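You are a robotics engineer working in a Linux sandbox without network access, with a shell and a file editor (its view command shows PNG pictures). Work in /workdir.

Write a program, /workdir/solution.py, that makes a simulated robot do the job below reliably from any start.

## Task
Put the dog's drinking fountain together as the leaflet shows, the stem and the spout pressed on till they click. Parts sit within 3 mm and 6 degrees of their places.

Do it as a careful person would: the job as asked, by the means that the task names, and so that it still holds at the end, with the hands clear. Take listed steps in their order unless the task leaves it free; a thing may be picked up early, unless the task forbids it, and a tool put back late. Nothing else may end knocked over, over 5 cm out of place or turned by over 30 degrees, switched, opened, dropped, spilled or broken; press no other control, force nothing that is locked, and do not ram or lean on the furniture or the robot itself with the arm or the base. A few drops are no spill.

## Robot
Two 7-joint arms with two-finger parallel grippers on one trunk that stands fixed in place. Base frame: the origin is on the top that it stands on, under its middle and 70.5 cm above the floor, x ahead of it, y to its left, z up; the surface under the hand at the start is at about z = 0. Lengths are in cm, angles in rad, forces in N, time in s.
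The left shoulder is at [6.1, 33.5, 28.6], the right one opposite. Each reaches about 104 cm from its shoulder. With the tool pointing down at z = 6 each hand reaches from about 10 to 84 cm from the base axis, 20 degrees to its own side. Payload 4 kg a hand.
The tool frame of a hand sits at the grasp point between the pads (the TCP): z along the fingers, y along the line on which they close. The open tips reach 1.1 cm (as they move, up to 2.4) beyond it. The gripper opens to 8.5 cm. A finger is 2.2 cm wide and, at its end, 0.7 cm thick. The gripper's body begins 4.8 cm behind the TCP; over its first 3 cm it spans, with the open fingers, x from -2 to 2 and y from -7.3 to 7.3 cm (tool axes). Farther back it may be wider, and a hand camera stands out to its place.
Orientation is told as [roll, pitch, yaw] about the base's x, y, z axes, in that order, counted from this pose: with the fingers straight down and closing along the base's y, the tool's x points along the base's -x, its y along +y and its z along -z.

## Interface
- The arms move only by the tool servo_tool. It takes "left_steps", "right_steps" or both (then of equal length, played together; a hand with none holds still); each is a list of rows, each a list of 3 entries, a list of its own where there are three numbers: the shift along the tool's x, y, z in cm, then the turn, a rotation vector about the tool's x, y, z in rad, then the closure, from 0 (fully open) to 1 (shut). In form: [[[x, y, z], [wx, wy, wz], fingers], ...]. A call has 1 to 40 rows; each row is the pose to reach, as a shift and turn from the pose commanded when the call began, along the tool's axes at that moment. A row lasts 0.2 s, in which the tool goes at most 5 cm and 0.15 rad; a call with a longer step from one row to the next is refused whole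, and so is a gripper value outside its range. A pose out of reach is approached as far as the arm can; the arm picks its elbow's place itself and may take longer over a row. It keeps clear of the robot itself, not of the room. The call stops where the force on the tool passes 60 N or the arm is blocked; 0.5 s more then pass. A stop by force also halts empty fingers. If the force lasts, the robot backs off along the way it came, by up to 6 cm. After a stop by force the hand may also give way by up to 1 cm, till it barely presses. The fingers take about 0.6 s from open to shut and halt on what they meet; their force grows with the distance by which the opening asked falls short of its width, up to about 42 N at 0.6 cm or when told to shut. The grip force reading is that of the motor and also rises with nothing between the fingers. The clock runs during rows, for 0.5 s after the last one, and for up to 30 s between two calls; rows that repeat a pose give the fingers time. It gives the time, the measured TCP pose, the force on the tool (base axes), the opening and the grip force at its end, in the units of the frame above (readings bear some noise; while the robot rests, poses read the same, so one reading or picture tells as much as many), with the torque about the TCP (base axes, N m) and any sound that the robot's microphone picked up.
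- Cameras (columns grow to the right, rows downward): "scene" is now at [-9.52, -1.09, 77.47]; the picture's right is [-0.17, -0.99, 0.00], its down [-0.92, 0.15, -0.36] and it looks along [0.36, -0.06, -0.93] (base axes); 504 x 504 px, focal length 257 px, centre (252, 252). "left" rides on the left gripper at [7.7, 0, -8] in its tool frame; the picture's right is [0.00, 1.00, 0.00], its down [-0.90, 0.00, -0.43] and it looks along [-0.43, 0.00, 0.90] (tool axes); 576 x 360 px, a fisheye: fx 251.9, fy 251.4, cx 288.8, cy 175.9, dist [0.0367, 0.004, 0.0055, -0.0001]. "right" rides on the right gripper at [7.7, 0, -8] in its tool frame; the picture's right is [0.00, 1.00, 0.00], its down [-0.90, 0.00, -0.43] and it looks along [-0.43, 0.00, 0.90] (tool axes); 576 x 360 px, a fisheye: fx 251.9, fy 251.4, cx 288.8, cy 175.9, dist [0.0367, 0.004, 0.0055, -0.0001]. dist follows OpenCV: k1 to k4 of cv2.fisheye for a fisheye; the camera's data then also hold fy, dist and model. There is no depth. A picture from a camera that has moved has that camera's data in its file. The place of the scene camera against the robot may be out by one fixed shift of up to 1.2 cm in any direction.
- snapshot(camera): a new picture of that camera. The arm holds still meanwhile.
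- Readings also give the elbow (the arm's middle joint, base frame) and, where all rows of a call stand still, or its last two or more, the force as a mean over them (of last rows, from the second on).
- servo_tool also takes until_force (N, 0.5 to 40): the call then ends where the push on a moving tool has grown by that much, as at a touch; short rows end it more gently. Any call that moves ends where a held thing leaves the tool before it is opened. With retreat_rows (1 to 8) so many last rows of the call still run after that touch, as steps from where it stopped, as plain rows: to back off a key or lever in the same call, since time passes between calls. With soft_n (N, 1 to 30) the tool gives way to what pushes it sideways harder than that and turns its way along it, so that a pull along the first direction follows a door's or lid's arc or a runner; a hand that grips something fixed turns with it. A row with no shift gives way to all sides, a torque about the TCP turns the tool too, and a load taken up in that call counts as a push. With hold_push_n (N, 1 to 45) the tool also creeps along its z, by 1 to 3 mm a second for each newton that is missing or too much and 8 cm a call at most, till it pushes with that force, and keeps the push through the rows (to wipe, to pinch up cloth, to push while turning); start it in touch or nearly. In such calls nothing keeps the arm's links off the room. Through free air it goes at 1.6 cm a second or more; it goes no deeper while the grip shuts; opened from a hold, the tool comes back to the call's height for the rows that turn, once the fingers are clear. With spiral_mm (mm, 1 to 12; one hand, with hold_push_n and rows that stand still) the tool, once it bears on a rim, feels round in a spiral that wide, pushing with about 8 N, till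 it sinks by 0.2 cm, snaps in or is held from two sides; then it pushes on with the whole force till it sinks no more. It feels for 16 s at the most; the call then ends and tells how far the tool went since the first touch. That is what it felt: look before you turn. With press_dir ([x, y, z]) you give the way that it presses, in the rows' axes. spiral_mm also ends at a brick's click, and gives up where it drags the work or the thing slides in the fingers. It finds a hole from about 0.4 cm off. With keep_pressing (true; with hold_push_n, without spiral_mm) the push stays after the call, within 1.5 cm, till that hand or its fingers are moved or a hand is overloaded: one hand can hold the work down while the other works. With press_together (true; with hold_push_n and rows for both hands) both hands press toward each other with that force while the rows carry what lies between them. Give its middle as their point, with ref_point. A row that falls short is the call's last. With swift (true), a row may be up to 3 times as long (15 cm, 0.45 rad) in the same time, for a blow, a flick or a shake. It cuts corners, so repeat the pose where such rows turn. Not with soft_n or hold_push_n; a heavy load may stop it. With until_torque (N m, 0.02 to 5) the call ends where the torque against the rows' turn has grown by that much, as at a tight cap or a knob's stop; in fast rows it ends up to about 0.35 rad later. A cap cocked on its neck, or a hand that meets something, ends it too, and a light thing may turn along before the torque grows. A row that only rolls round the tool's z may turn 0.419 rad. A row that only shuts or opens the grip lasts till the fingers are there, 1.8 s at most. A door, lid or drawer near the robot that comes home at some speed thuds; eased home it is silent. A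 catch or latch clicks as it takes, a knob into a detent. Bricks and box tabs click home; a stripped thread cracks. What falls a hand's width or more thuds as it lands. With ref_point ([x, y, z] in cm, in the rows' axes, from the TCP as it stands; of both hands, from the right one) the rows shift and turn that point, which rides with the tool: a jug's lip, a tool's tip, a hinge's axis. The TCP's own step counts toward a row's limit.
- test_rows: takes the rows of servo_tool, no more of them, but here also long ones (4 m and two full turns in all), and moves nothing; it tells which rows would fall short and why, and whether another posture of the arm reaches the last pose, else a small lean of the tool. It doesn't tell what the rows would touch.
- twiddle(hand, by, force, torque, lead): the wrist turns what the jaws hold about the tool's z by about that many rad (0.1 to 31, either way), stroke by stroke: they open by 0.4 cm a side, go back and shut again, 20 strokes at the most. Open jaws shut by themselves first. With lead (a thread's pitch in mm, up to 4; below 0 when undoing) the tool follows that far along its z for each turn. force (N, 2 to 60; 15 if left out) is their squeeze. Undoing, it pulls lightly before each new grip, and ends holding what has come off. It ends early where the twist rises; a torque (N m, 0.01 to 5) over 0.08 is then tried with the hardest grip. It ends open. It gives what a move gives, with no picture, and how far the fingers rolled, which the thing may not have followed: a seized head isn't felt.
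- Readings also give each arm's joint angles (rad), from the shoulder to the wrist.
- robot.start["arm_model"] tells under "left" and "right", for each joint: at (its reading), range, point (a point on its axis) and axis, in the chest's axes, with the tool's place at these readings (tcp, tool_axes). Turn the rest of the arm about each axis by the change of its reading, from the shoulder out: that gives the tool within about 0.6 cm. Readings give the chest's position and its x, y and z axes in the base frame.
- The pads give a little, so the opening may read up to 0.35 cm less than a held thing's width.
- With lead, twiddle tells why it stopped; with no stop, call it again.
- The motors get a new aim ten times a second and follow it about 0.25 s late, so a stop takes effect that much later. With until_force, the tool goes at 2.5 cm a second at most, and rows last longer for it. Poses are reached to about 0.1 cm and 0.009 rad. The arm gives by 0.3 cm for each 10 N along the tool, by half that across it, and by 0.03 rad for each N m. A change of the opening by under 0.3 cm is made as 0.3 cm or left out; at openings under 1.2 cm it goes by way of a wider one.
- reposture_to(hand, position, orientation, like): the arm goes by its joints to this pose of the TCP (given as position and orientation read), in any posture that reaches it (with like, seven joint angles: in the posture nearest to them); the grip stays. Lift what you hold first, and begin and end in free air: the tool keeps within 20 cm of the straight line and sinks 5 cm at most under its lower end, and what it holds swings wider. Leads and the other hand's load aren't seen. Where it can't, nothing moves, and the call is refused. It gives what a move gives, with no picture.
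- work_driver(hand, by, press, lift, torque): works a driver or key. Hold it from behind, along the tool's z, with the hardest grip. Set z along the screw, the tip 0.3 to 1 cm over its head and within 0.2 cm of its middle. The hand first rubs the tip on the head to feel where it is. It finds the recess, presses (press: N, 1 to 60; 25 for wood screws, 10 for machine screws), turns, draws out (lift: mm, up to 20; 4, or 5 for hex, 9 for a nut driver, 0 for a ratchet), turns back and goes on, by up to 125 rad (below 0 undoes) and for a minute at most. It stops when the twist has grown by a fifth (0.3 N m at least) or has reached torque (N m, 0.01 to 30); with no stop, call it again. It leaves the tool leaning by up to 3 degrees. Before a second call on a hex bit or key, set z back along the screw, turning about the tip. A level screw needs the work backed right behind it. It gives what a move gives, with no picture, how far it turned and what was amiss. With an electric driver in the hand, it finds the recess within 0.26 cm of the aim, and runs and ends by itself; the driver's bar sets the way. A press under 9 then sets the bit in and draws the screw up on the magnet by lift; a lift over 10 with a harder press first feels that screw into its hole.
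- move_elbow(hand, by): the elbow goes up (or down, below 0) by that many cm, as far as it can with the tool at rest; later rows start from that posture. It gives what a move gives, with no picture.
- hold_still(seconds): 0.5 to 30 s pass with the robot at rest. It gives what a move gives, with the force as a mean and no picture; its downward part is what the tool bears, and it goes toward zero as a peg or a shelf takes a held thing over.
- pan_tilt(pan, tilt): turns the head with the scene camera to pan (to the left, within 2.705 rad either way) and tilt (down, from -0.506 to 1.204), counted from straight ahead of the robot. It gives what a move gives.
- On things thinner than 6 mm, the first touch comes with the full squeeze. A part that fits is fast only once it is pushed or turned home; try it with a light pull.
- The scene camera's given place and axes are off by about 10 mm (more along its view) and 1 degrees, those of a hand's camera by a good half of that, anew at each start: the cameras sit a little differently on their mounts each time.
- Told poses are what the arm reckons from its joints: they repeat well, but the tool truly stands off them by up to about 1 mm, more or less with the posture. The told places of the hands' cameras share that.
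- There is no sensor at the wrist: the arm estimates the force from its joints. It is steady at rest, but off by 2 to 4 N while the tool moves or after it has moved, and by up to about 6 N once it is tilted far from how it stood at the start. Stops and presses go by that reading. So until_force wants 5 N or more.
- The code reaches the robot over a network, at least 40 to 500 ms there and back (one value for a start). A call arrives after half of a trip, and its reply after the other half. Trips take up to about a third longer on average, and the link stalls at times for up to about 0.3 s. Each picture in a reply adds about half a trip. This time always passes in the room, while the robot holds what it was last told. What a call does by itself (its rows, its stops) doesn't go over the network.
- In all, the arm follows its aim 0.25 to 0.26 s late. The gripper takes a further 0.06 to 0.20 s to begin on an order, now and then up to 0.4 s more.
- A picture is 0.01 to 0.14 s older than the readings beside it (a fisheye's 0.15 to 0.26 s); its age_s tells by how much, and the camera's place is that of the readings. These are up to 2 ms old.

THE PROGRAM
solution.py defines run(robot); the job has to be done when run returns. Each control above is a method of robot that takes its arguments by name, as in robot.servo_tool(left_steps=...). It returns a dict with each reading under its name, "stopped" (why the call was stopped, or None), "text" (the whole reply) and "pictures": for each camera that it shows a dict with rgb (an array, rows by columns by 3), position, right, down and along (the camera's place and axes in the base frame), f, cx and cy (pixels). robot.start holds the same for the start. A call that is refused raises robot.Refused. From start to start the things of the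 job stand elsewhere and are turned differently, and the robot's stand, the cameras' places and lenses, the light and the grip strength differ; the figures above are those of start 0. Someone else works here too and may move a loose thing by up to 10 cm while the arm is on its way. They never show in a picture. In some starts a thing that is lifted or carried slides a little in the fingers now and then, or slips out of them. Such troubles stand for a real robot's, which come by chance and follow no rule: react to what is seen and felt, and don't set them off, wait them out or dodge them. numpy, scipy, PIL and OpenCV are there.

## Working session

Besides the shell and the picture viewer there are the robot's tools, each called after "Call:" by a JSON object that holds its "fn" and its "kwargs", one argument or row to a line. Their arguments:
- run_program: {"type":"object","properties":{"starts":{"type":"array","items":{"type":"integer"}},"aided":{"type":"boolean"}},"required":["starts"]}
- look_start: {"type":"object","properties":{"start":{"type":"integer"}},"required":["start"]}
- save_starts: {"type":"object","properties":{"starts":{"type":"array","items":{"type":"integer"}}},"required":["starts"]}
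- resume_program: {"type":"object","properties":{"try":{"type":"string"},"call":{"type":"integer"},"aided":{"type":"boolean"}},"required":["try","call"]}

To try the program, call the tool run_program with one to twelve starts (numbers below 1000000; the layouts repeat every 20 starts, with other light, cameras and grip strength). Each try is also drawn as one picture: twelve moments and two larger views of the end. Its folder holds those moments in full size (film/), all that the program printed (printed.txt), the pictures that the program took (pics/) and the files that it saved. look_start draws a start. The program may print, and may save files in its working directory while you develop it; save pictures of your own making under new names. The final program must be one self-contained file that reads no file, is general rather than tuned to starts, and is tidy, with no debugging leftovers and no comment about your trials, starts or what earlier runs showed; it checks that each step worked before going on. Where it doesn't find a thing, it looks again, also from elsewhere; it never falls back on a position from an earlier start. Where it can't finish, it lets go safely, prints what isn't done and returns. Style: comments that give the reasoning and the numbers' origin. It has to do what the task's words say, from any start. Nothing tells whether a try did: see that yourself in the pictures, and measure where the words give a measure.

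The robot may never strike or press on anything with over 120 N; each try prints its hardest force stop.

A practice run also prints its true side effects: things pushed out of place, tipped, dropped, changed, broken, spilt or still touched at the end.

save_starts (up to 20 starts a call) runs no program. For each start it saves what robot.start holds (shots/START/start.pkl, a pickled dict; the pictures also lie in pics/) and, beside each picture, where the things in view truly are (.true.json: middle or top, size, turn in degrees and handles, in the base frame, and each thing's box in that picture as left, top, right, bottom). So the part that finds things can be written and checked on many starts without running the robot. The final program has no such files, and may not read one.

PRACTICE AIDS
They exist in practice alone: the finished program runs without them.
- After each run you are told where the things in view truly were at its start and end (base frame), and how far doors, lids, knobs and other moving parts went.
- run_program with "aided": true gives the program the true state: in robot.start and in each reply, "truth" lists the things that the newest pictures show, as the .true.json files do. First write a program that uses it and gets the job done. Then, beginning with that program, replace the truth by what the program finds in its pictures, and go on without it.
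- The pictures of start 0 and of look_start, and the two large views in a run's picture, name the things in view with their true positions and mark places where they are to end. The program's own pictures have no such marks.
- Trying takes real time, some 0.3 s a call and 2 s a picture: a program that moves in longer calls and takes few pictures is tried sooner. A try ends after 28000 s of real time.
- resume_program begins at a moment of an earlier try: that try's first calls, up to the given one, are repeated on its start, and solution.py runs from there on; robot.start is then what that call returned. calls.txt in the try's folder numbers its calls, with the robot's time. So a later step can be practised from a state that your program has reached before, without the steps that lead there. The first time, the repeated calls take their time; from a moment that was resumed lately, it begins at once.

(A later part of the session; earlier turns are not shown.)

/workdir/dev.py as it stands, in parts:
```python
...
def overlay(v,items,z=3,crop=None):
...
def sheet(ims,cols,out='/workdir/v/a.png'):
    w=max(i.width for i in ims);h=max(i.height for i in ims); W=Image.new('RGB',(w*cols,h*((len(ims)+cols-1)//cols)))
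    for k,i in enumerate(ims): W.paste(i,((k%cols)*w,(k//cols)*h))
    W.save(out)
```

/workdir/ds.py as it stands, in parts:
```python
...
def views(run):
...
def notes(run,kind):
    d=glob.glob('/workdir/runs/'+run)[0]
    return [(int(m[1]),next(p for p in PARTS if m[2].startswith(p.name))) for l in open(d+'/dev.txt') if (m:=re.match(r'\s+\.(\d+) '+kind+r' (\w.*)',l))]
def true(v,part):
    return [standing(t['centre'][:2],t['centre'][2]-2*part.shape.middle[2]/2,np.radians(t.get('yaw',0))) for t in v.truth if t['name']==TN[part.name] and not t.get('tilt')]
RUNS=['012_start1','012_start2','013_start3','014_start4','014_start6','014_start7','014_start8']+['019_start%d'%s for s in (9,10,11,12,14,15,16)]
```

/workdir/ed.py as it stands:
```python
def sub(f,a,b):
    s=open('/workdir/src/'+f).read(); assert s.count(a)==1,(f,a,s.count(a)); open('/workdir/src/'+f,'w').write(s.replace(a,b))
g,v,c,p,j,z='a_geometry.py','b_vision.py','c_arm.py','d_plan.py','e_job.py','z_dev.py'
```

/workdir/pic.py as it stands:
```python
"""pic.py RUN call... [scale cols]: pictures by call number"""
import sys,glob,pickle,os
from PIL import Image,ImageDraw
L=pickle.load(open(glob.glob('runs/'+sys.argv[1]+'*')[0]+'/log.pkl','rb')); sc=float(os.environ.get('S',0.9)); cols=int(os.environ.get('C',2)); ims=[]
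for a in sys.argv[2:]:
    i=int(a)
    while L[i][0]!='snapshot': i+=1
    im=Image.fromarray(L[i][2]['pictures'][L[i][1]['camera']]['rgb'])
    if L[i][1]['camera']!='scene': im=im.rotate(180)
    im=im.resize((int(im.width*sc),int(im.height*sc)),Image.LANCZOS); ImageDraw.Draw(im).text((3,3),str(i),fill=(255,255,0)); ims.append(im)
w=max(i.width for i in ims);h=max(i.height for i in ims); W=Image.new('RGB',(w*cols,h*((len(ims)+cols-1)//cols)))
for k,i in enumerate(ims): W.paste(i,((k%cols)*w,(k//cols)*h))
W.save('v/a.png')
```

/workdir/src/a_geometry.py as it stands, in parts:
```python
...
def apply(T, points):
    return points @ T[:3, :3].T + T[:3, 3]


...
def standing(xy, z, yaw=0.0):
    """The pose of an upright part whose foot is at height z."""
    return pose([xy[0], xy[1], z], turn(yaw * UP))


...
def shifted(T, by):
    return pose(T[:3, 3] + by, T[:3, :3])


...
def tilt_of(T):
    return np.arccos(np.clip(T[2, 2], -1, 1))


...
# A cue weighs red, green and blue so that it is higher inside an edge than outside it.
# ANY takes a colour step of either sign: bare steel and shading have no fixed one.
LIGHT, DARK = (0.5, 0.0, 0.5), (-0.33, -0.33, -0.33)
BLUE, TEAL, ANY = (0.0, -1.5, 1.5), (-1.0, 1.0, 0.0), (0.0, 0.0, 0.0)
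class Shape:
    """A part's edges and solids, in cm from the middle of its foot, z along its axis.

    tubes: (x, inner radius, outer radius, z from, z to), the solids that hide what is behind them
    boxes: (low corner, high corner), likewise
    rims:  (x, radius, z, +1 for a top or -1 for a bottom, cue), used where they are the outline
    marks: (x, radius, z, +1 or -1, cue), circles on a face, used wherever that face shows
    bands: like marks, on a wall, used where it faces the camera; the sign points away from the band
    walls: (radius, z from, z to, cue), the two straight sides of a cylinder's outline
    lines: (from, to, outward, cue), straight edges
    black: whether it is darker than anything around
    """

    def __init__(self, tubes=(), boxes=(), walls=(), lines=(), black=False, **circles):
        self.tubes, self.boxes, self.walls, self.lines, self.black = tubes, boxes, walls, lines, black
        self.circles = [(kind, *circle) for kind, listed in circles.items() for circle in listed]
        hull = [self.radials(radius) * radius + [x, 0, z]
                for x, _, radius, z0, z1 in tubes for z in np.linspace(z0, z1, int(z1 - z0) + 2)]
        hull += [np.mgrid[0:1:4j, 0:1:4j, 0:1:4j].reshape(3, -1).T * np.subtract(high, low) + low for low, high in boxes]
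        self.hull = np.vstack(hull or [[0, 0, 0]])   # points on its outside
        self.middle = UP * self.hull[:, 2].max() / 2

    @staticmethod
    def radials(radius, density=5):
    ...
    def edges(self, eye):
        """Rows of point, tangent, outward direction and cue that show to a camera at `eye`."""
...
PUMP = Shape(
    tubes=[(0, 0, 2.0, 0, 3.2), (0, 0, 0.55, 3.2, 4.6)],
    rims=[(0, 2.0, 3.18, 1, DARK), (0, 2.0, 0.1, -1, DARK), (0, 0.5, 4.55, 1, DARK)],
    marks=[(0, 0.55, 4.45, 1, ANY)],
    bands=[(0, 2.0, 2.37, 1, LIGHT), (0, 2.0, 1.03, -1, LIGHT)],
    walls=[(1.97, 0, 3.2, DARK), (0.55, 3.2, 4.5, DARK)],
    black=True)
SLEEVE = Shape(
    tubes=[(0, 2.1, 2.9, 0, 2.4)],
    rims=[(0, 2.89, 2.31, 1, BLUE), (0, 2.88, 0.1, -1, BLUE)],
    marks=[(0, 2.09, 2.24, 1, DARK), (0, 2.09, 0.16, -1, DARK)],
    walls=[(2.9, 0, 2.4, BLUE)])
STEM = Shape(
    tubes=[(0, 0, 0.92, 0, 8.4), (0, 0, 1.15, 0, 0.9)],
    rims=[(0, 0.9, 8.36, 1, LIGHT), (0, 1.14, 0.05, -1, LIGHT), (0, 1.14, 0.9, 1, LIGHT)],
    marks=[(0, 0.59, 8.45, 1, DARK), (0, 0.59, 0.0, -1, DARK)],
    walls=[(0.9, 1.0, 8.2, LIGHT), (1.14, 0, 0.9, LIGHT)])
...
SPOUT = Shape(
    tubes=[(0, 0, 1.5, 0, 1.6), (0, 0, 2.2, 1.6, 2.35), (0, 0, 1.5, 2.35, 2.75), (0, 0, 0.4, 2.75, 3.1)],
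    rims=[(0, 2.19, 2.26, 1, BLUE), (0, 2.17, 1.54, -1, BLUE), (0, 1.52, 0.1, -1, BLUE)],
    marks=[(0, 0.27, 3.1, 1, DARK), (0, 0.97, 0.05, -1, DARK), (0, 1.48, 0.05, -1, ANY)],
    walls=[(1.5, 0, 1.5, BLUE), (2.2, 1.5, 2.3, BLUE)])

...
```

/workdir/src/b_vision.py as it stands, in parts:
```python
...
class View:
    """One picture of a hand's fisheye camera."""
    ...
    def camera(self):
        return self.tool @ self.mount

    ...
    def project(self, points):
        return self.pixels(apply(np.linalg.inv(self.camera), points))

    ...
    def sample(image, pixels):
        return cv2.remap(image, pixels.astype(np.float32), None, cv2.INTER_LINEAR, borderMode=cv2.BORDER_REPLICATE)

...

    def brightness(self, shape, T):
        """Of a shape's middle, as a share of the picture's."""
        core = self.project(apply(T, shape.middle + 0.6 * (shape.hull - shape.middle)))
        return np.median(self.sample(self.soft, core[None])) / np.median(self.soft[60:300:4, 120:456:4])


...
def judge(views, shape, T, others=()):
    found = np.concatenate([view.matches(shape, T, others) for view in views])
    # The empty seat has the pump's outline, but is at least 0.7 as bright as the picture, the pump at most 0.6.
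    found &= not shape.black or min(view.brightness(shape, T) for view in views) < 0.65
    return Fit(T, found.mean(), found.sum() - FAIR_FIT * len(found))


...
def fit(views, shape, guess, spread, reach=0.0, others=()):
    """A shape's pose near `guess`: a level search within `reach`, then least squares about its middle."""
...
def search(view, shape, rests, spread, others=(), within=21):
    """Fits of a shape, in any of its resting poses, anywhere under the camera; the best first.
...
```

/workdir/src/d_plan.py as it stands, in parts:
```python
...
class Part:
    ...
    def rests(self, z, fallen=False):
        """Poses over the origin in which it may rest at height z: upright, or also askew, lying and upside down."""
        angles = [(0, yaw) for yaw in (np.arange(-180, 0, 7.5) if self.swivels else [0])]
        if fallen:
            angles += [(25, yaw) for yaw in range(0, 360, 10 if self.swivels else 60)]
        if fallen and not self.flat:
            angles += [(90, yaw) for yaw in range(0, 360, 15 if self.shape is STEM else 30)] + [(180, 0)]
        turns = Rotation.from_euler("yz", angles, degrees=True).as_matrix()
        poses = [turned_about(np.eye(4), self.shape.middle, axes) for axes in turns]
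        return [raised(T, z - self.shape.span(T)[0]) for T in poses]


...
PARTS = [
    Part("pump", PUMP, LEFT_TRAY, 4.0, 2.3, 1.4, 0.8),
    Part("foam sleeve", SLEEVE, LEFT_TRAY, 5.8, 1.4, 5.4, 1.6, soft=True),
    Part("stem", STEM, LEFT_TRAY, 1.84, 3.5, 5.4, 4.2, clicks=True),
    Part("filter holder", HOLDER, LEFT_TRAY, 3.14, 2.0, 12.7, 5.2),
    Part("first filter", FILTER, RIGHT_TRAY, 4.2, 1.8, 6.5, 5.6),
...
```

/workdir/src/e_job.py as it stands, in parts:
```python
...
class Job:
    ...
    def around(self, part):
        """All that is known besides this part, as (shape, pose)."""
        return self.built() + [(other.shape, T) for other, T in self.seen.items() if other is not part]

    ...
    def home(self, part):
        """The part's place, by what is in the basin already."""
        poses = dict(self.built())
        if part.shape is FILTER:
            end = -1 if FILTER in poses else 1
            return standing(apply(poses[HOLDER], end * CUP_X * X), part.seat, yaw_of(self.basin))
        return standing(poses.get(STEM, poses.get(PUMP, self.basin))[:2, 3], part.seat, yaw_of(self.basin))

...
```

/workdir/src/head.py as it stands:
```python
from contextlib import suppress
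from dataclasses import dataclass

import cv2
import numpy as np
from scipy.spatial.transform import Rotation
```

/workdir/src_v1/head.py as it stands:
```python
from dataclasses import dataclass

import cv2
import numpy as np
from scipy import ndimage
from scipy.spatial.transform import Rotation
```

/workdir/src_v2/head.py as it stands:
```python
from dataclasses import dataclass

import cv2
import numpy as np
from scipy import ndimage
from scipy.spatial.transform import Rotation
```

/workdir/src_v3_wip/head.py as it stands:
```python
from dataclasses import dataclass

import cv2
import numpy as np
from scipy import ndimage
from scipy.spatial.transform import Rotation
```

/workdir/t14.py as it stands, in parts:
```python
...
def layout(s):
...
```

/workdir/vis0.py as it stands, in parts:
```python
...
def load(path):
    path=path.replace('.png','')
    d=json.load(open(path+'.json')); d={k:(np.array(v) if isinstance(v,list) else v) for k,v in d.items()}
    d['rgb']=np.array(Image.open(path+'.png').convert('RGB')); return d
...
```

```bash
cd /workdir && grep -v "^   #[0-9]* t=[0-9.]* \['stops so far: 1'\]" runs/025_start34/dev.txt | grep -B8 -A60 "dropping pump"  | grep -v " spot [^p]\| mate " | cut -c1-200 | head -44; grep -n "stops so far" runs/025_start34/dev.txt | head -1;  S=1 C=2 python3 pic.py 025_start26 264 272 282 246
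```

```text
  .26 spot pump 0.80 [19.83 23.57  0.4 ] err [-0.07 -0.03 -0.  ] tilt 0/0
  .30 close pump 0.73 [19.86 23.54  0.37] err [-0.07 -0.01 -0.03] tilt 1/0
  .30 plan pump left yaw 0.26 lean 0.37 cost 1.25 [20.33 23.77  4.3 ]
  .32 confirm pump 0.57 [20.06 23.54  0.4 ] err [ 0.16 -0.06 -0.  ] tilt 0/0
  .33 confirm pump 0.54 [20.03 23.53  0.4 ] err [ 0.13 -0.07 -0.  ] tilt 0/0
  .35 confirm pump 0.58 [20.1  23.65  0.4 ] err [ 0.2   0.05 -0.  ] tilt 0/0
   #38 t=69.5 ['the left forearm leant on something, up to 23 N', 'stops so far: 1', 'stopped in row 8 (left hand): the arm was blocked; the commanded pose is now the measured one']
FAULT: dropping pump [17.51 22.78 10.17]
   #40 t=71.9 ['heard: thud', 'stops so far: 1']
  .45 grip pump 0.00 [-1.11  0.02  3.77] err [ 10.81 -33.63  10.35] tilt 1/0
the pump has left the fingers
  .56 close pump 0.00 [29.96 10.49  0.22] err [ 12.62 -11.83  -0.19] tilt 6/0
  .58 explore pump 0.43 [29.68 13.83  0.86] err [ 12.14 -10.01  -0.18] tilt 44/0
  .63 spot pump 0.83 [17.03 22.21  0.4 ] err [-0.07 -0.09 -0.  ] tilt 0/0
  .67 close pump 0.72 [17.44 22.14  0.35] err [ 0.13 -0.03 -0.07] tilt 6/0
  .69 explore pump 0.73 [17.27 22.21  0.25] err [ 0.06  0.01 -0.15] tilt 4/0
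  .69 plan pump left yaw -0.79 lean 0.30 cost 1.25 [17.38 22.07  4.29]
  .71 confirm pump 0.00 [16.   23.19  0.4 ] err [-7.8   1.79 -0.  ] tilt 0/0
the pump isn't where it was seen
  .74 spot pump 0.79 [23.77 21.33  0.4 ] err [-0.03 -0.07 -0.  ] tilt 0/0
  .78 close pump 0.76 [23.8  21.45  0.36] err [-0.01  0.07 -0.04] tilt 1/0
  .80 explore pump 0.84 [23.8  21.48  0.22] err [ 0.    0.05 -0.18] tilt 1/0
  .80 plan pump left yaw 0.26 lean 0.15 cost 1.07 [23.99 21.53  4.23]
  .82 confirm pump 0.49 [24.5  21.64  0.4 ] err [ 0.7   0.24 -0.  ] tilt 0/0
the pump isn't where it was seen
  .85 spot pump 0.77 [23.81 21.31  0.4 ] err [ 0.01 -0.09 -0.  ] tilt 0/0
  .89 close pump 0.80 [23.77 21.41  0.32] err [-0.02  0.05 -0.08] tilt 1/0
  .91 explore pump 0.83 [23.77 21.46  0.29] err [-0.02  0.04 -0.11] tilt 1/0
  .91 plan pump left yaw 1.31 lean -0.30 cost 1.71 [23.68 21.08  4.29]
  .93 confirm pump 0.99 [23.82 21.53  0.4 ] err [ 0.02  0.13 -0.  ] tilt 0/0
  .95 confirm pump 0.91 [23.8  21.56  0.4 ] err [ 0.    0.16 -0.  ] tilt 0/0
  .99 grip pump 0.65 [ 0.69 -0.01  3.82] err [-0.04  0.04  0.03] tilt 1/0
  .99 basin  1.00 [ 23.3  -11.27   0.03] err [-0.    0.13] yaw -0.1
  .101 grip pump 0.65 [ 0.7  -0.    3.82] err [0.01 0.02 0.07] tilt 1/0
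  .105 down pump short 0.05 F [ 1.3  0.1 -0.1] at [ 23.3  -11.25   0.85] yaw -0.00 lean -0.30
  .111 basin  1.00 [ 23.32 -11.31  -0.  ] err [0.02 0.09] yaw -0.1
  .111 close pump 0.83 [ 23.14 -11.43   0.69] err [-0.06 -0.01 -0.12] tilt 4/0
  .117 close foam sleeve 0.96 [20.41 33.11  0.36] err [-0.02  0.08 -0.04] tilt 2/0
  .117 plan foam sleeve left yaw 0.26 lean 0.37 cost 1.21 [20.78 33.15  3.12]
  .119 confirm foam sleeve 0.95 [20.39 33.09  0.4 ] err [-0.01  0.09 -0.  ] tilt 0/0
20:   #38 t=69.5 ['the left forearm leant on something, up to 23 N', 'stops so far: 1', 'stopped in row 8 (left hand): the arm was blocked; the commanded pose is now the measured one']
```

View /workdir/v/a.png

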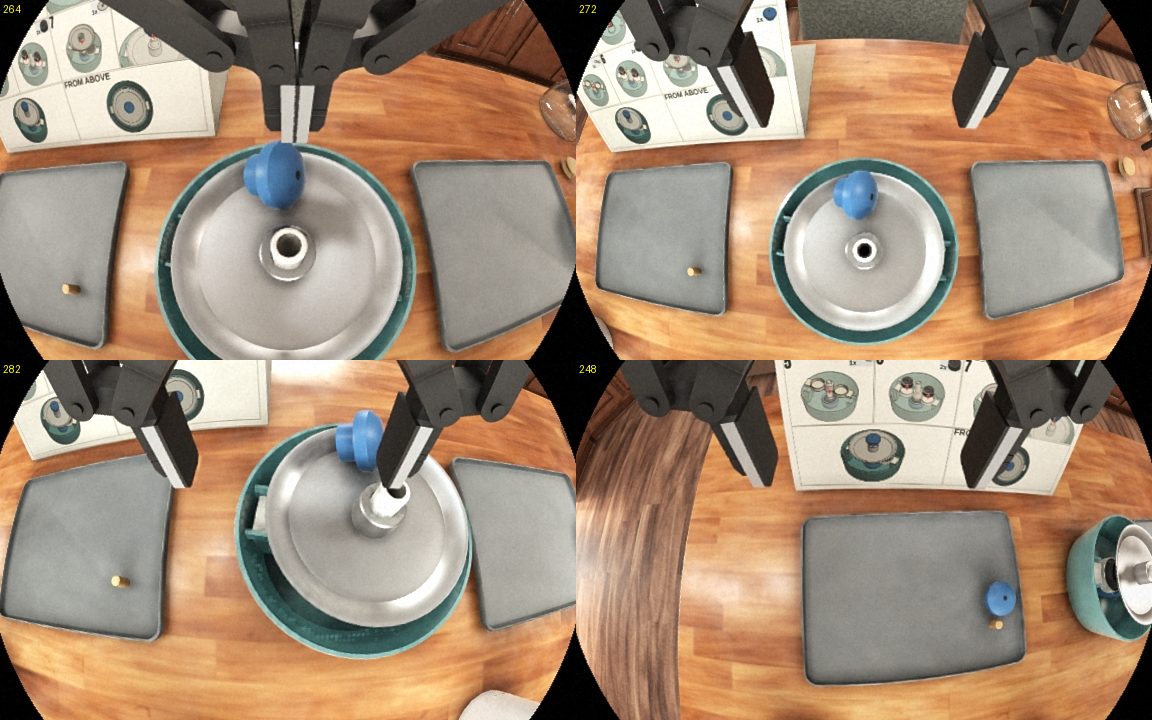

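```bash
cd /workdir && cat ds.py && cat > t26.py <<'E'
from t14 import *
V=views('025_start26'); v=V[272] if isinstance(V,dict) else None
job=layout(26); part=PARTS[7]
for p in PARTS[:7]: job.spots[p]=job.seen.pop(p); job.placed[p]=np.linalg.inv(job.basin)@job.home(p)
job.seen.pop(part); spread,others=[1,1,.5,.2,.2,.2],job.around(part)
print([t for t in v.truth if 'spout' in t['name']], v.camera[:3,3])
for z in (0.4,3.1,5.8,8.5,11.2):
    for f in search(v,part.shape,part.rests(z,fallen=True),spread,others,within=9 if z>1 else 21)[:3]: print(z,apply(f.pose,part.shape.middle).round(1),'%.0f'%np.degrees(tilt_of(f.pose)),'%.2f %.0f'%(f.support,f.evidence))
E
python3 t26.py
```

```text
"""dataset helpers: views with calibrated mounts and true poses"""
import re
from dev import *
TN={'pump':'fountain pump','foam sleeve':'foam sleeve','stem':'riser stem','filter holder':'filter holder','first filter':'carbon filter','second filter':'carbon filter','dish':'drinking dish','spout':'fountain spout'}
def views(run):
    d=glob.glob('/workdir/runs/'+run)[0]; L=pickle.load(open(d+'/log.pkl','rb')); cal={}
    for l in open(d+'/dev.txt'):
        m=re.match(r'\s+\.(\d+) calib +(\w+) \[(.*?)\] \[(.*?)\] \[(.*?)\]',l)
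        if m: f=lambda s:np.array(s.split(),float); cal[m[2]]=(TOLD_MOUNT@pose(f(m[3]),turn(f(m[4])/1000)),f(m[5])[2])
    out={}; last=L[0][2]
    for i,(n,kw,r) in enumerate(L):
        if 'left_width' in r: last=r
        if n=='snapshot' and kw['camera'] in cal:
            s=kw['camera']; v=View(r['pictures'][s],cal[s][0],last[s+'_width']); v.tool=raised(v.tool,-cal[s][1]); v.truth=r.get('truth',[]); v.side=s; v.opening=last[s+'_width']; out[i]=v
    return out
def notes(run,kind):
    d=glob.glob('/workdir/runs/'+run)[0]
    return [(int(m[1]),next(p for p in PARTS if m[2].startswith(p.name))) for l in open(d+'/dev.txt') if (m:=re.match(r'\s+\.(\d+) '+kind+r' (\w.*)',l))]
def true(v,part):
    return [standing(t['centre'][:2],t['centre'][2]-2*part.shape.middle[2]/2,np.radians(t.get('yaw',0))) for t in v.truth if t['name']==TN[part.name] and not t.get('tilt')]
RUNS=['012_start1','012_start2','013_start3','014_start4','014_start6','014_start7','014_start8']+['019_start%d'%s for s in (9,10,11,12,14,15,16)]
[{'name': 'fountain spout', 'centre': [32.7, -15.1, 10.4], 'size': [4.4, 4.4, 3.1], 'yaw': -97.0, 'tilt': 63, 'foot_top_z': [7.7, 13.2]}] [ 27.68  -16.018  32.544]
0.4 [36.5  3.6  2.7] 72 0.64 20
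0.4 [20.3  2.6  2.5] 87 0.51 2
0.4 [ 19.9 -32.    2.6] 92 0.46 -6
3.1 [ 24.1 -23.9   4.7] 177 0.74 10
3.1 [ 31.1 -24.    4.6] 176 0.67 7
3.1 [ 21.4 -10.    4.6] 179 0.00 -12
5.8 [31.4 -9.1  7.2] 170 0.54 2
5.8 [ 24.1 -22.8   7.2] 170 0.52 2
5.8 [27.4 -8.3  7.4] 177 0.51 0
8.5 [ 32.6 -15.3  10.3] 26 0.46 -4
8.5 [28.9 -7.3 11. ] 88 0.39 -16
8.5 [ 27.  -24.9  10.6] 94 0.37 -20
11.2 [ 32.  -15.8  13.1] 171 0.42 -12
11.2 [ 32.9 -26.3  13.3] 87 0.40 -16
11.2 [ 24.3 -26.7  13.5] 85 0.39 -16
```

```bash
cd /workdir && python3 - <<'E'
import glob,json,numpy as np
from PIL import Image
R={}
for s in range(100):
  for cam in ('left','right'):
    f=glob.glob(f'shots/{s}/pics/*{cam}*.true.json')
    if not f: continue
    d=json.load(open(f[0])); d=d if isinstance(d,list) else d['things']; im=np.asarray(Image.open(f[0].replace('.true.json','.png')).convert('RGB'),float)
    for t in d:
        if 'box' not in t: continue
        l,tp,r,b=t['box']
        if t['name'] in('fountain spout','foam sleeve','pump tray','filter tray','fountain basin','drinking dish') and l>0 and tp>0 and r<575 and b<359:
            px=im[tp:b+1,l:r+1].reshape(-1,3); q=(px[:,2]-px[:,1])/(px.mean(1)+40)
            R.setdefault(t['name'],[]).append((np.percentile(q,80 if 'fo' in t['name'][:2] and 'basin' not in t['name'] else 70),s,cam))
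for k,v in R.items():
    v.sort(); print(k,len(v),[(round(a,2),s,c[0]) for a,s,c in v[:4]],round(v[len(v)//2][0],2),[(round(a,2),s,c[0]) for a,s,c in v[-3:]])
E
```

```text
fountain spout 154 [(np.float64(0.02), 5, 'l'), (np.float64(0.06), 55, 'r'), (np.float64(0.12), 69, 'r'), (np.float64(0.14), 29, 'r')] 0.26 [(np.float64(0.33), 91, 'l'), (np.float64(0.34), 97, 'r'), (np.float64(0.34), 68, 'l')]
drinking dish 58 [(np.float64(-0.06), 25, 'r'), (np.float64(-0.05), 56, 'l'), (np.float64(-0.04), 92, 'l'), (np.float64(-0.03), 67, 'l')] 0.0 [(np.float64(0.04), 16, 'l'), (np.float64(0.05), 32, 'r'), (np.float64(0.05), 46, 'l')]
foam sleeve 29 [(np.float64(0.14), 22, 'r'), (np.float64(0.18), 77, 'r'), (np.float64(0.18), 80, 'l'), (np.float64(0.18), 83, 'l')] 0.21 [(np.float64(0.25), 12, 'r'), (np.float64(0.25), 87, 'r'), (np.float64(0.28), 93, 'r')]
fountain basin 7 [(np.float64(-0.05), 25, 'r'), (np.float64(-0.01), 47, 'r'), (np.float64(-0.0), 65, 'l'), (np.float64(0.0), 7, 'r')] 0.0 [(np.float64(0.01), 85, 'r'), (np.float64(0.02), 25, 'l'), (np.float64(0.03), 87, 'r')]
filter tray 5 [(np.float64(-0.03), 80, 'l'), (np.float64(-0.0), 25, 'l'), (np.float64(0.0), 52, 'r'), (np.float64(0.01), 12, 'r')] 0.0 [(np.float64(0.0), 52, 'r'), (np.float64(0.01), 12, 'r'), (np.float64(0.05), 32, 'r')]
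pump tray 3 [(np.float64(0.0), 65, 'l'), (np.float64(0.02), 25, 'l'), (np.float64(0.04), 87, 'r')] 0.02 [(np.float64(0.0), 65, 'l'), (np.float64(0.02), 25, 'l'), (np.float64(0.04), 87, 'r')]
```

```bash
cd /workdir && grep "calib\|plan" runs/022_start5/dev.txt | cut -c1-150; cat > t27.py <<'E'
from ds import *
def blue(v,shape,T):
    c=np.median(v.sample(v.soft,v.project(apply(T,shape.middle+0.8*(shape.hull-shape.middle)))[None])[0],axis=0)
    return (c[2]-c[1])/(c.mean()+40), c.mean()/np.median(v.soft[60:300:4,120:456:4])
for run in ['022_start5','022_start0','023_start11','023_start41','025_start34','022_start4','025_start22']:
    V=views(run); out={}
    for kind in ('spot','close','confirm','grip'):
      for i,part in notes(run,kind):
        if part.shape in(SPOUT,SLEEVE,PUMP) and i in V:
            for T in true(V[i],part): out.setdefault((part.name[-5:],V[i].side[0]),[]).append(blue(V[i],part.shape,T)[int(part.shape is PUMP)])
    print(run,{k:(round(float(min(v)),2),round(float(max(v)),2)) for k,v in out.items()})
E
python3 t27.py; S=0.7 python3 pic.py 022_start5 26 30
```

```text
  .11 calib  right [-0.03 -0.06  0.08] [-3.  6. -8.] [30.65 -5.07  0.09] [[30.8, -5.1, 3.5]]
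  .31 plan pump right yaw 0.52 lean -0.00 cost 0.47 [25.85 23.01  4.14]
  .56 plan foam sleeve right yaw 0.52 lean -0.15 cost 0.72 [25.86 32.41  3.03]
  .81 plan stem right yaw 0.26 lean -0.00 cost 0.56 [25.68 14.98  5.51]
  .110 plan filter holder right yaw -1.59 lean 0.15 cost 1.51 [35.73 28.58  4.02]
  .134 plan first filter right yaw -0.26 lean 0.30 cost 1.62 [ 23.79 -32.26   3.76]
  .159 plan second filter right yaw -0.26 lean -0.00 cost 1.08 [ 32.34 -31.27   3.62]
  .183 plan dish right yaw -0.79 lean -0.00 cost 0.56 [ 29.3  -46.11   3.53]
  .207 plan spout right yaw -0.00 lean -0.00 cost 0.37 [35.63 14.3   3.49]
022_start5 {('leeve', 'r'): (0.21, 0.28), ('spout', 'r'): (0.24, 0.33), ('pump', 'r'): (0.38, 0.53)}
022_start0 {('leeve', 'l'): (0.2, 0.27), ('pump', 'l'): (0.39, 0.52), ('spout', 'l'): (0.27, 0.34)}
023_start11 {('leeve', 'l'): (0.24, 0.38), ('pump', 'l'): (0.35, 0.55), ('spout', 'l'): (0.35, 0.45)}
023_start41 {('leeve', 'l'): (0.2, 0.29), ('spout', 'l'): (0.25, 0.35), ('pump', 'l'): (0.37, 0.52)}
025_start34 {('leeve', 'l'): (0.16, 0.27), ('spout', 'l'): (0.23, 0.31), ('pump', 'l'): (0.36, 1.25), ('pump', 'r'): (0.42, 0.42)}
022_start4 {('leeve', 'l'): (0.22, 0.29), ('pump', 'l'): (0.37, 0.55), ('spout', 'l'): (0.26, 0.34)}
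025_start22 {('leeve', 'l'): (0.21, 0.27), ('pump', 'l'): (0.35, 0.56), ('spout', 'l'): (0.27, 0.32), ('spout', 'r'): (0.22, 0.3)}
```

View /workdir/v/a.png

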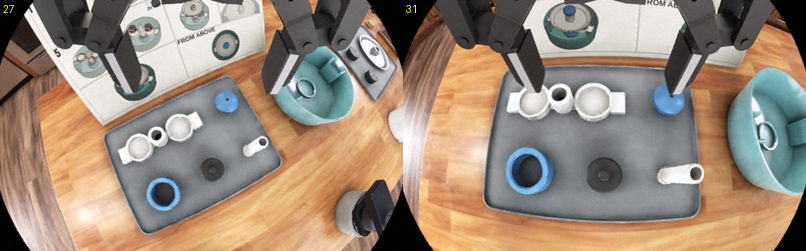

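```bash
cd /workdir && cat dev.py && python3 - <<'E'
from ds import *
V=views('025_start34'); ims=[]
for i in (30,32,35,82,93,99):
    v=V[i]; T=true(v,PARTS[0])[0]
    ims.append(overlay(v,[(PUMP,T,())],z=4,crop=380))
sheet(ims,3)
E
```

```text
import json,pickle,glob,sys,time
from PIL import Image
exec(compile('\n'.join(open('/workdir/src/'+f).read() for f in ('head.py','a_geometry.py','b_vision.py','c_arm.py','d_plan.py','e_job.py')),'ALL','exec'))
np.set_printoptions(precision=3,suppress=True,linewidth=170)
from vis0 import load
def overlay(v,items,z=3,crop=None):
    im=cv2.resize(v.rgb.astype(np.uint8),None,fx=z,fy=z,interpolation=cv2.INTER_CUBIC); U=[]
    for shape,T,others in items:
        rows=v.edges(shape,T,others)
        if not len(rows): continue
        px,n=v.trace(rows,T); ok=v.snap_to_edges(rows,T,1.0)[2]; U.append(px)
        for u,o in zip(px,ok): cv2.circle(im,(int((u[0]+.5)*z),int((u[1]+.5)*z)),1,(0,255,0) if o else (255,0,0),-1)
    if crop and U:
        U=np.vstack(U); c=((U.min(0)+U.max(0))/2*z).astype(int); h=int((U.max(0)-U.min(0)).max()*z*0.6)+10
        return Image.fromarray(im).crop((c[0]-h,c[1]-h,c[0]+h,c[1]+h)).resize((crop,crop),Image.LANCZOS)
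    return Image.fromarray(im)
def sheet(ims,cols,out='/workdir/v/a.png'):
    w=max(i.width for i in ims);h=max(i.height for i in ims); W=Image.new('RGB',(w*cols,h*((len(ims)+cols-1)//cols)))
    for k,i in enumerate(ims): W.paste(i,((k%cols)*w,(k//cols)*h))
    W.save(out)
```

View /workdir/v/a.png

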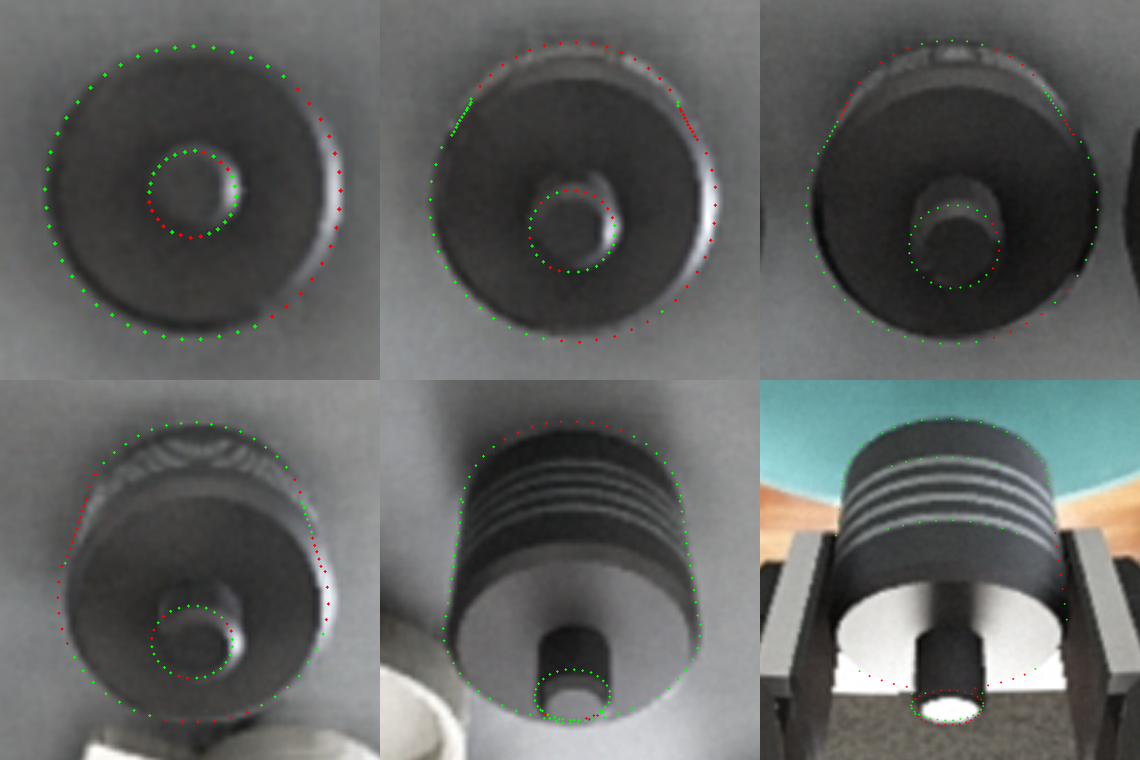

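```bash
cd /workdir && cat > t28.py <<'E'
from ds import *
from multiprocessing import Pool
import os
cv2.setNumThreads(1)
ALL=RUNS+[os.path.basename(d) for d in sorted(glob.glob('runs/02[1-5]*'))]
def mk(top,bot,wall):
    return Shape(tubes=PUMP.tubes,rims=[(0,2.0,3.18,1,top),(0,2.0,0.1,-1,bot),(0,0.5,4.55,1,top)],marks=[(0,0.55,4.45,1,ANY)],bands=[(0,2.0,2.37,1,LIGHT),(0,2.0,1.03,-1,LIGHT)],walls=[(1.97,0,3.2,wall),(0.55,3.2,4.5,DARK)])
VAR={'dark':mk(DARK,DARK,DARK),'top':mk(ANY,DARK,DARK),'top+wall':mk(ANY,DARK,ANY),'all':mk(ANY,ANY,ANY)}
def teal(v,T):
    c=np.median(v.sample(v.soft,v.project(apply(T,PUMP.middle+0.7*(PUMP.hull-PUMP.middle)))[None])[0],axis=0); return (c[1]-c[0])/(c.mean()+40)
def one(run):
    try: V=views(run)
    except Exception as e: return [],[],[]
    out=[]; tp=[]; ts=[]; rng=np.random.default_rng(0)
    for kind in ('spot','close','confirm'):
        for i,part in notes(run,kind):
            if part.shape is PUMP and i in V:
                for T in true(V[i],part):
                    v=V[i]; T[2,3]=round(T[2,3]/0.4)*0.4; g=shifted(T,[*rng.normal(0,.25,2),0]); r=[]
                    if len(v.edges(PUMP,T))<40: continue
                    tp.append(teal(v,T))
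                    for s in VAR.values():
                        f=fit([v],s,g,[.5,.5,0,0,0,0],0.8); r.append((f.support,*(f.pose-T)[:2,3]))
                    out.append((kind,run,i,r))
    for i in sorted(V)[:12]:
        v=V[i]; b=[t for t in v.truth if t['name']=='fountain basin']
        if b and i<26 and np.linalg.norm(v.camera[:2,3]-b[0]['centre'][:2])<3: ts.append(teal(v,standing(b[0]['centre'][:2],0.8)))
    return out,tp,ts
with Pool(2) as P: res=P.map(one,ALL)
O=sum((r[0] for r in res),[]); print('pump teal',np.percentile(sum((r[1] for r in res),[]),[0,50,99,100]),'seat',np.percentile(sum((r[2] for r in res),[]),[0,1,50,100]))
for kind in ('spot','close','confirm'):
    A=np.array([o[3] for o in O if o[0]==kind])
    for k,n in enumerate(VAR): print(kind,len(A),n,'support',np.percentile(A[:,k,0],[0,2,10,50]).round(2),'err',np.percentile(np.linalg.norm(A[:,k,1:],axis=1),[50,90,98,100]).round(2))
E
python3 t28.py
```

```text
pump teal [-0.062 -0.007  0.11   0.117] seat [0.161 0.178 0.252 0.368]
spot 48 dark support [0.62 0.64 0.73 0.88] err [0.09 0.17 0.29 0.41]
spot 48 top support [0.63 0.71 0.78 0.9 ] err [0.09 0.17 0.47 0.79]
spot 48 top+wall support [0.66 0.72 0.79 0.92] err [0.08 0.17 0.48 0.77]
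spot 48 all support [0.71 0.73 0.83 0.93] err [0.08 0.17 0.49 0.78]
close 49 dark support [0.51 0.52 0.7  0.81] err [0.09 0.16 0.24 0.26]
close 49 top support [0.7  0.73 0.75 0.87] err [0.09 0.14 0.18 0.26]
close 49 top+wall support [0.7  0.73 0.75 0.87] err [0.09 0.14 0.18 0.26]
close 49 all support [0.7  0.73 0.75 0.87] err [0.09 0.14 0.18 0.26]
confirm 50 dark support [0.51 0.53 0.68 0.86] err [0.07 0.15 0.18 0.21]
confirm 50 top support [0.53 0.54 0.68 0.86] err [0.07 0.15 0.19 0.74]
confirm 50 top+wall support [0.74 0.78 0.8  0.91] err [0.07 0.14 0.17 0.18]
confirm 50 all support [0.8  0.82 0.85 0.92] err [0.07 0.13 0.17 0.18]
```

```bash
cd /workdir && cat > t29.py <<'E'
from ds import *
from multiprocessing import Pool
import os
cv2.setNumThreads(1)
ALL=RUNS+[os.path.basename(d) for d in sorted(glob.glob('runs/02[1-5]*'))]
def tone(v,shape,T,w):
    c=v.sample(v.soft,v.project(apply(T,shape.middle+0.75*(shape.hull-shape.middle)))[None])[0]; return np.percentile(c@w,75)/np.median(v.soft[60:300:4,120:456:4])
W={PUMP:DARK,SPOUT:(0,-1,1),SLEEVE:(0,-1,1)}
def one(run):
    try: V=views(run)
    except Exception as e: return {}
    out={}
    for kind in ('spot','close','confirm','grip'):
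        for i,part in notes(run,kind):
            if part.shape in W and i in V:
                for T in true(V[i],part):
                    if len(V[i].edges(part.shape,T))>40: out.setdefault(part.name,[]).append(tone(V[i],part.shape,T,W[part.shape]))
    for i in sorted(V)[:14]:
        v=V[i]
        for t in v.truth:
            if t['name']=='fountain basin' and i<26 and np.linalg.norm(v.camera[:2,3]-t['centre'][:2])<3:
                out.setdefault('seat',[]).append(tone(v,PUMP,standing(t['centre'][:2],0.8),DARK)); out.setdefault('basin blue',[]).append(tone(v,SPOUT,standing(np.array(t['centre'][:2])+[5,0],0.8),W[SPOUT]))
            if t['name']=='filter tray' and i<16 and np.linalg.norm(v.camera[:2,3]-t['centre'][:2])<12: out.setdefault('tray blue',[]).append(tone(v,SPOUT,standing(np.array(t['centre'][:2])+[0,5],0.8),W[SPOUT]))
    return out
with Pool(2) as P: res=P.map(one,ALL)
for k in sorted({k for r in res for k in r}): A=sum((r.get(k,[]) for r in res),[]); print(k,len(A),np.percentile(A,[0,2,50,98,100]).round(2))
E
python3 t29.py
```

```text
basin blue 199 [-0.05 -0.05  0.02  0.12  0.14]
foam sleeve 238 [0.   0.2  0.32 0.57 0.61]
pump 228 [-0.61 -0.5  -0.39 -0.25 -0.18]
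seat 199 [-0.98 -0.96 -0.83 -0.7  -0.63]
spout 311 [0.27 0.3  0.36 0.5  0.58]
tray blue 19 [-0.06 -0.06  0.01  0.08  0.09]
```

```bash
cd /workdir && python3 - <<'E'
from ed import *
sub(g,'''    black: whether it is darker than anything around
    """

    def __init__(self, tubes=(), boxes=(), walls=(), lines=(), black=False, **circles):
        self.tubes, self.boxes, self.walls, self.lines, self.black = tubes, boxes, walls, lines, black
''','''    tone:  (cue, least), for a colour that tells it from its look-alikes; see View.has_tone
    """

    def __init__(self, tubes=(), boxes=(), walls=(), lines=(), tone=None, **circles):
        self.tubes, self.boxes, self.walls, self.lines, self.tone = tubes, boxes, walls, lines, tone
''')
sub(g,'''    rims=[(0, 2.0, 3.18, 1, DARK), (0, 2.0, 0.1, -1, DARK), (0, 0.5, 4.55, 1, DARK)],''','''    rims=[(0, 2.0, 3.18, 1, ANY), (0, 2.0, 0.1, -1, ANY), (0, 0.5, 4.55, 1, ANY)],''')
sub(g,'''    walls=[(1.97, 0, 3.2, DARK), (0.55, 3.2, 4.5, DARK)],
    black=True)''','''    walls=[(1.97, 0, 3.2, ANY), (0.55, 3.2, 4.5, DARK)],
    tone=(DARK, -0.6))   # -0.5 or more; the empty seat, which has its outline, gives -0.7 or less''')
sub(g,'''    walls=[(2.9, 0, 2.4, BLUE)])''','''    walls=[(2.9, 0, 2.4, BLUE)],
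    tone=(BLUE, 0.22))   # 0.3 or more; the trays and the basin give up to 0.2''')
sub(g,'''    walls=[(1.5, 0, 1.5, BLUE), (2.2, 1.5, 2.3, BLUE)])''','''    walls=[(1.5, 0, 1.5, BLUE), (2.2, 1.5, 2.3, BLUE)],
    tone=SLEEVE.tone)''')
sub(g,"# ANY takes a colour step of either sign: bare steel and shading have no fixed one.","# ANY takes a colour step of either sign: bare steel, gloss and shading have no fixed one.")
sub(v,'''    def brightness(self, shape, T):
        """Of a shape's middle, as a share of the picture's."""
        core = self.project(apply(T, shape.middle + 0.6 * (shape.hull - shape.middle)))
        return np.median(self.sample(self.soft, core[None])) / np.median(self.soft[60:300:4, 120:456:4])
''','''    def has_tone(self, shape, T):
        """Whether the shape's cue, as a share of the picture's brightness, reaches its least value.

        A quarter of the shape's core will do: the rest may be hidden or mirror a lamp.
        """
        cue, least = shape.tone
        core = self.sample(self.soft, self.project(apply(T, shape.middle + 0.75 * (shape.hull - shape.middle)))[None])
        return np.percentile(core @ cue, 75) > least * np.median(self.soft[60:300:4, 120:456:4])
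''')
sub(v,'''    # The empty seat has the pump's outline, but is at least 0.7 as bright as the picture, the pump at most 0.6.
    found &= not shape.black or min(view.brightness(shape, T) for view in views) < 0.65
''','''    found &= not shape.tone or any(view.has_tone(shape, T) for view in views)
''')
sub(p,'''            angles += [(90, yaw) for yaw in range(0, 360, 15 if self.shape is STEM else 30)] + [(180, 0)]
''','''            tilts = (60, 90) if self.shape is SPOUT else (90,)   # the spout lies on the rims of its cap and its neck
            angles += [(tilt, yaw) for tilt in tilts for yaw in range(0, 360, 15 if self.shape is STEM else 30)]
            angles += [(180, 0)]
''')
E
python3 t26.py | tail -9; cat t20.py | head -30; cat t23.py | head -30
```

```text
5.8 [27.4 -8.3  7.4] 177 0.00 -36
5.8 [31.4 -9.1  7.2] 170 0.00 -36
5.8 [ 20.1 -15.6   7.4] 177 0.00 -38
8.5 [ 32.6 -15.4  11. ] 58 0.85 34
8.5 [ 18.8 -17.8  10.7] 93 0.00 -62
8.5 [32.4 -8.4 10.6] 96 0.00 -68
11.2 [ 32.2 -15.3  13.1] 58 0.32 -18
11.2 [ 32.9 -26.3  13.3] 87 0.00 -74
11.2 [31.9 -9.  13.3] 91 0.00 -74
"""wide-view search benchmark"""
from ds import *
import dev,os
from multiprocessing import Pool
ALL=RUNS+['021_start12','021_start13','020_start41','020_start17','020_start18','020_start19']
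def cases():
    C=[]
    for run in ALL:
        V=views(run); n={}
        for k,v in V.items():
            if 23<v.tool[2,3]<25 and k>12:
                for part in PARTS[:3]+[PARTS[4]]+PARTS[6:]:
                    Ts=[T for T in true(v,part) if apart(T,v.camera)<16 and T[2,3]<.6]
                    if Ts and n.get(part,0)<(4 if part.shape is FILTER else 2): n[part]=n.get(part,0)+1; C.append((run,k,v,part,Ts))
    return C
C=cases()
def one(a):
    i,blur,soft,sat=a; run,k,v,part,Ts=C[i]
    rgb=cv2.GaussianBlur(v.rgb,(0,0),blur) if blur else v.rgb
    v.sharp=cv2.GaussianBlur(rgb,(0,0),.6); v.soft=cv2.GaussianBlur(rgb,(0,0),soft)
    def scores(self,shape,poses,others=()):
        rows=self.edges(shape,poses[len(poses)//2],others)
        if len(rows)<FEW_POINTS: return np.zeros(len(poses))
        some=rows[::1+len(rows)//60]
        _,share=self.contrast(self.soft,*self.trace(some,poses),some[:,9:])
        return (np.tanh(share/(sat*EDGE_STEP)).mean(1)-0.33)*len(rows)
    View.scores=scores
    F=search(v,part.shape,part.rests(TRAY),part.level_spread(1))
    return [(part.name,max([f.support for f in F if apart(f.pose,T)<.5],default=0)) for T in Ts]
if __name__=='__main__':
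"""at-home fits with two views"""
from ds import *
from t14 import layout
from multiprocessing import Pool
def one(run):
    V=views(run); job=layout(int(run.split('start')[1])); job.seen={}
    ks=sorted(V); out=[]
    ch=notes(run,'check') or [(c,p) for c,p in notes(run,'close') if c in V and any(T[2,3]>.7 and apart(T,V[c].camera)<3 for T in true(V[c],p))]
    for c,part in ch:
        vs=[V[c],V[ks[ks.index(c)-1]]]
        b=[t for t in vs[0].truth if t['name']=='fountain basin'][0]; job.basin=standing(b['centre'][:2],0,wrap(np.radians(b['yaw'])+np.pi/2,np.pi)-np.pi/2)
        job.basin=standing(fit(vs[:1],BASIN,job.basin,[.3,.3,.1,0,0,0],0,job.built()[2:]).pose[:2,3],0,yaw_of(job.basin))
        H=job.home(part)
        if part.shape is FILTER: H=min((standing(apply(job.basin,e*CUP_X*X),part.seat) for e in (1,-1)),key=lambda T:apart(T,vs[0].camera))
        f=fit(vs,part.shape,H,[.4]*3+[.08]*3,1.0,job.around(part))
        out.append((part.name,[f.support,apart(f.pose,H),f.pose[2,3]-part.seat,np.degrees(tilt_of(f.pose))])); job.placed[part]=np.linalg.inv(job.basin)@H
    return out
cv2.setNumThreads(1); np.set_printoptions(precision=2)
with Pool(2) as P: R=sum(P.map(one,RUNS+['021_start12','021_start13']),[])
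for n in dict(R):
    E=np.array([e for m,e in R if m==n]); print('%-14s'%n,len(E),'sup,xy,z,tilt mean',E.mean(0),'min',E.min(0),'max',E.max(0))
```

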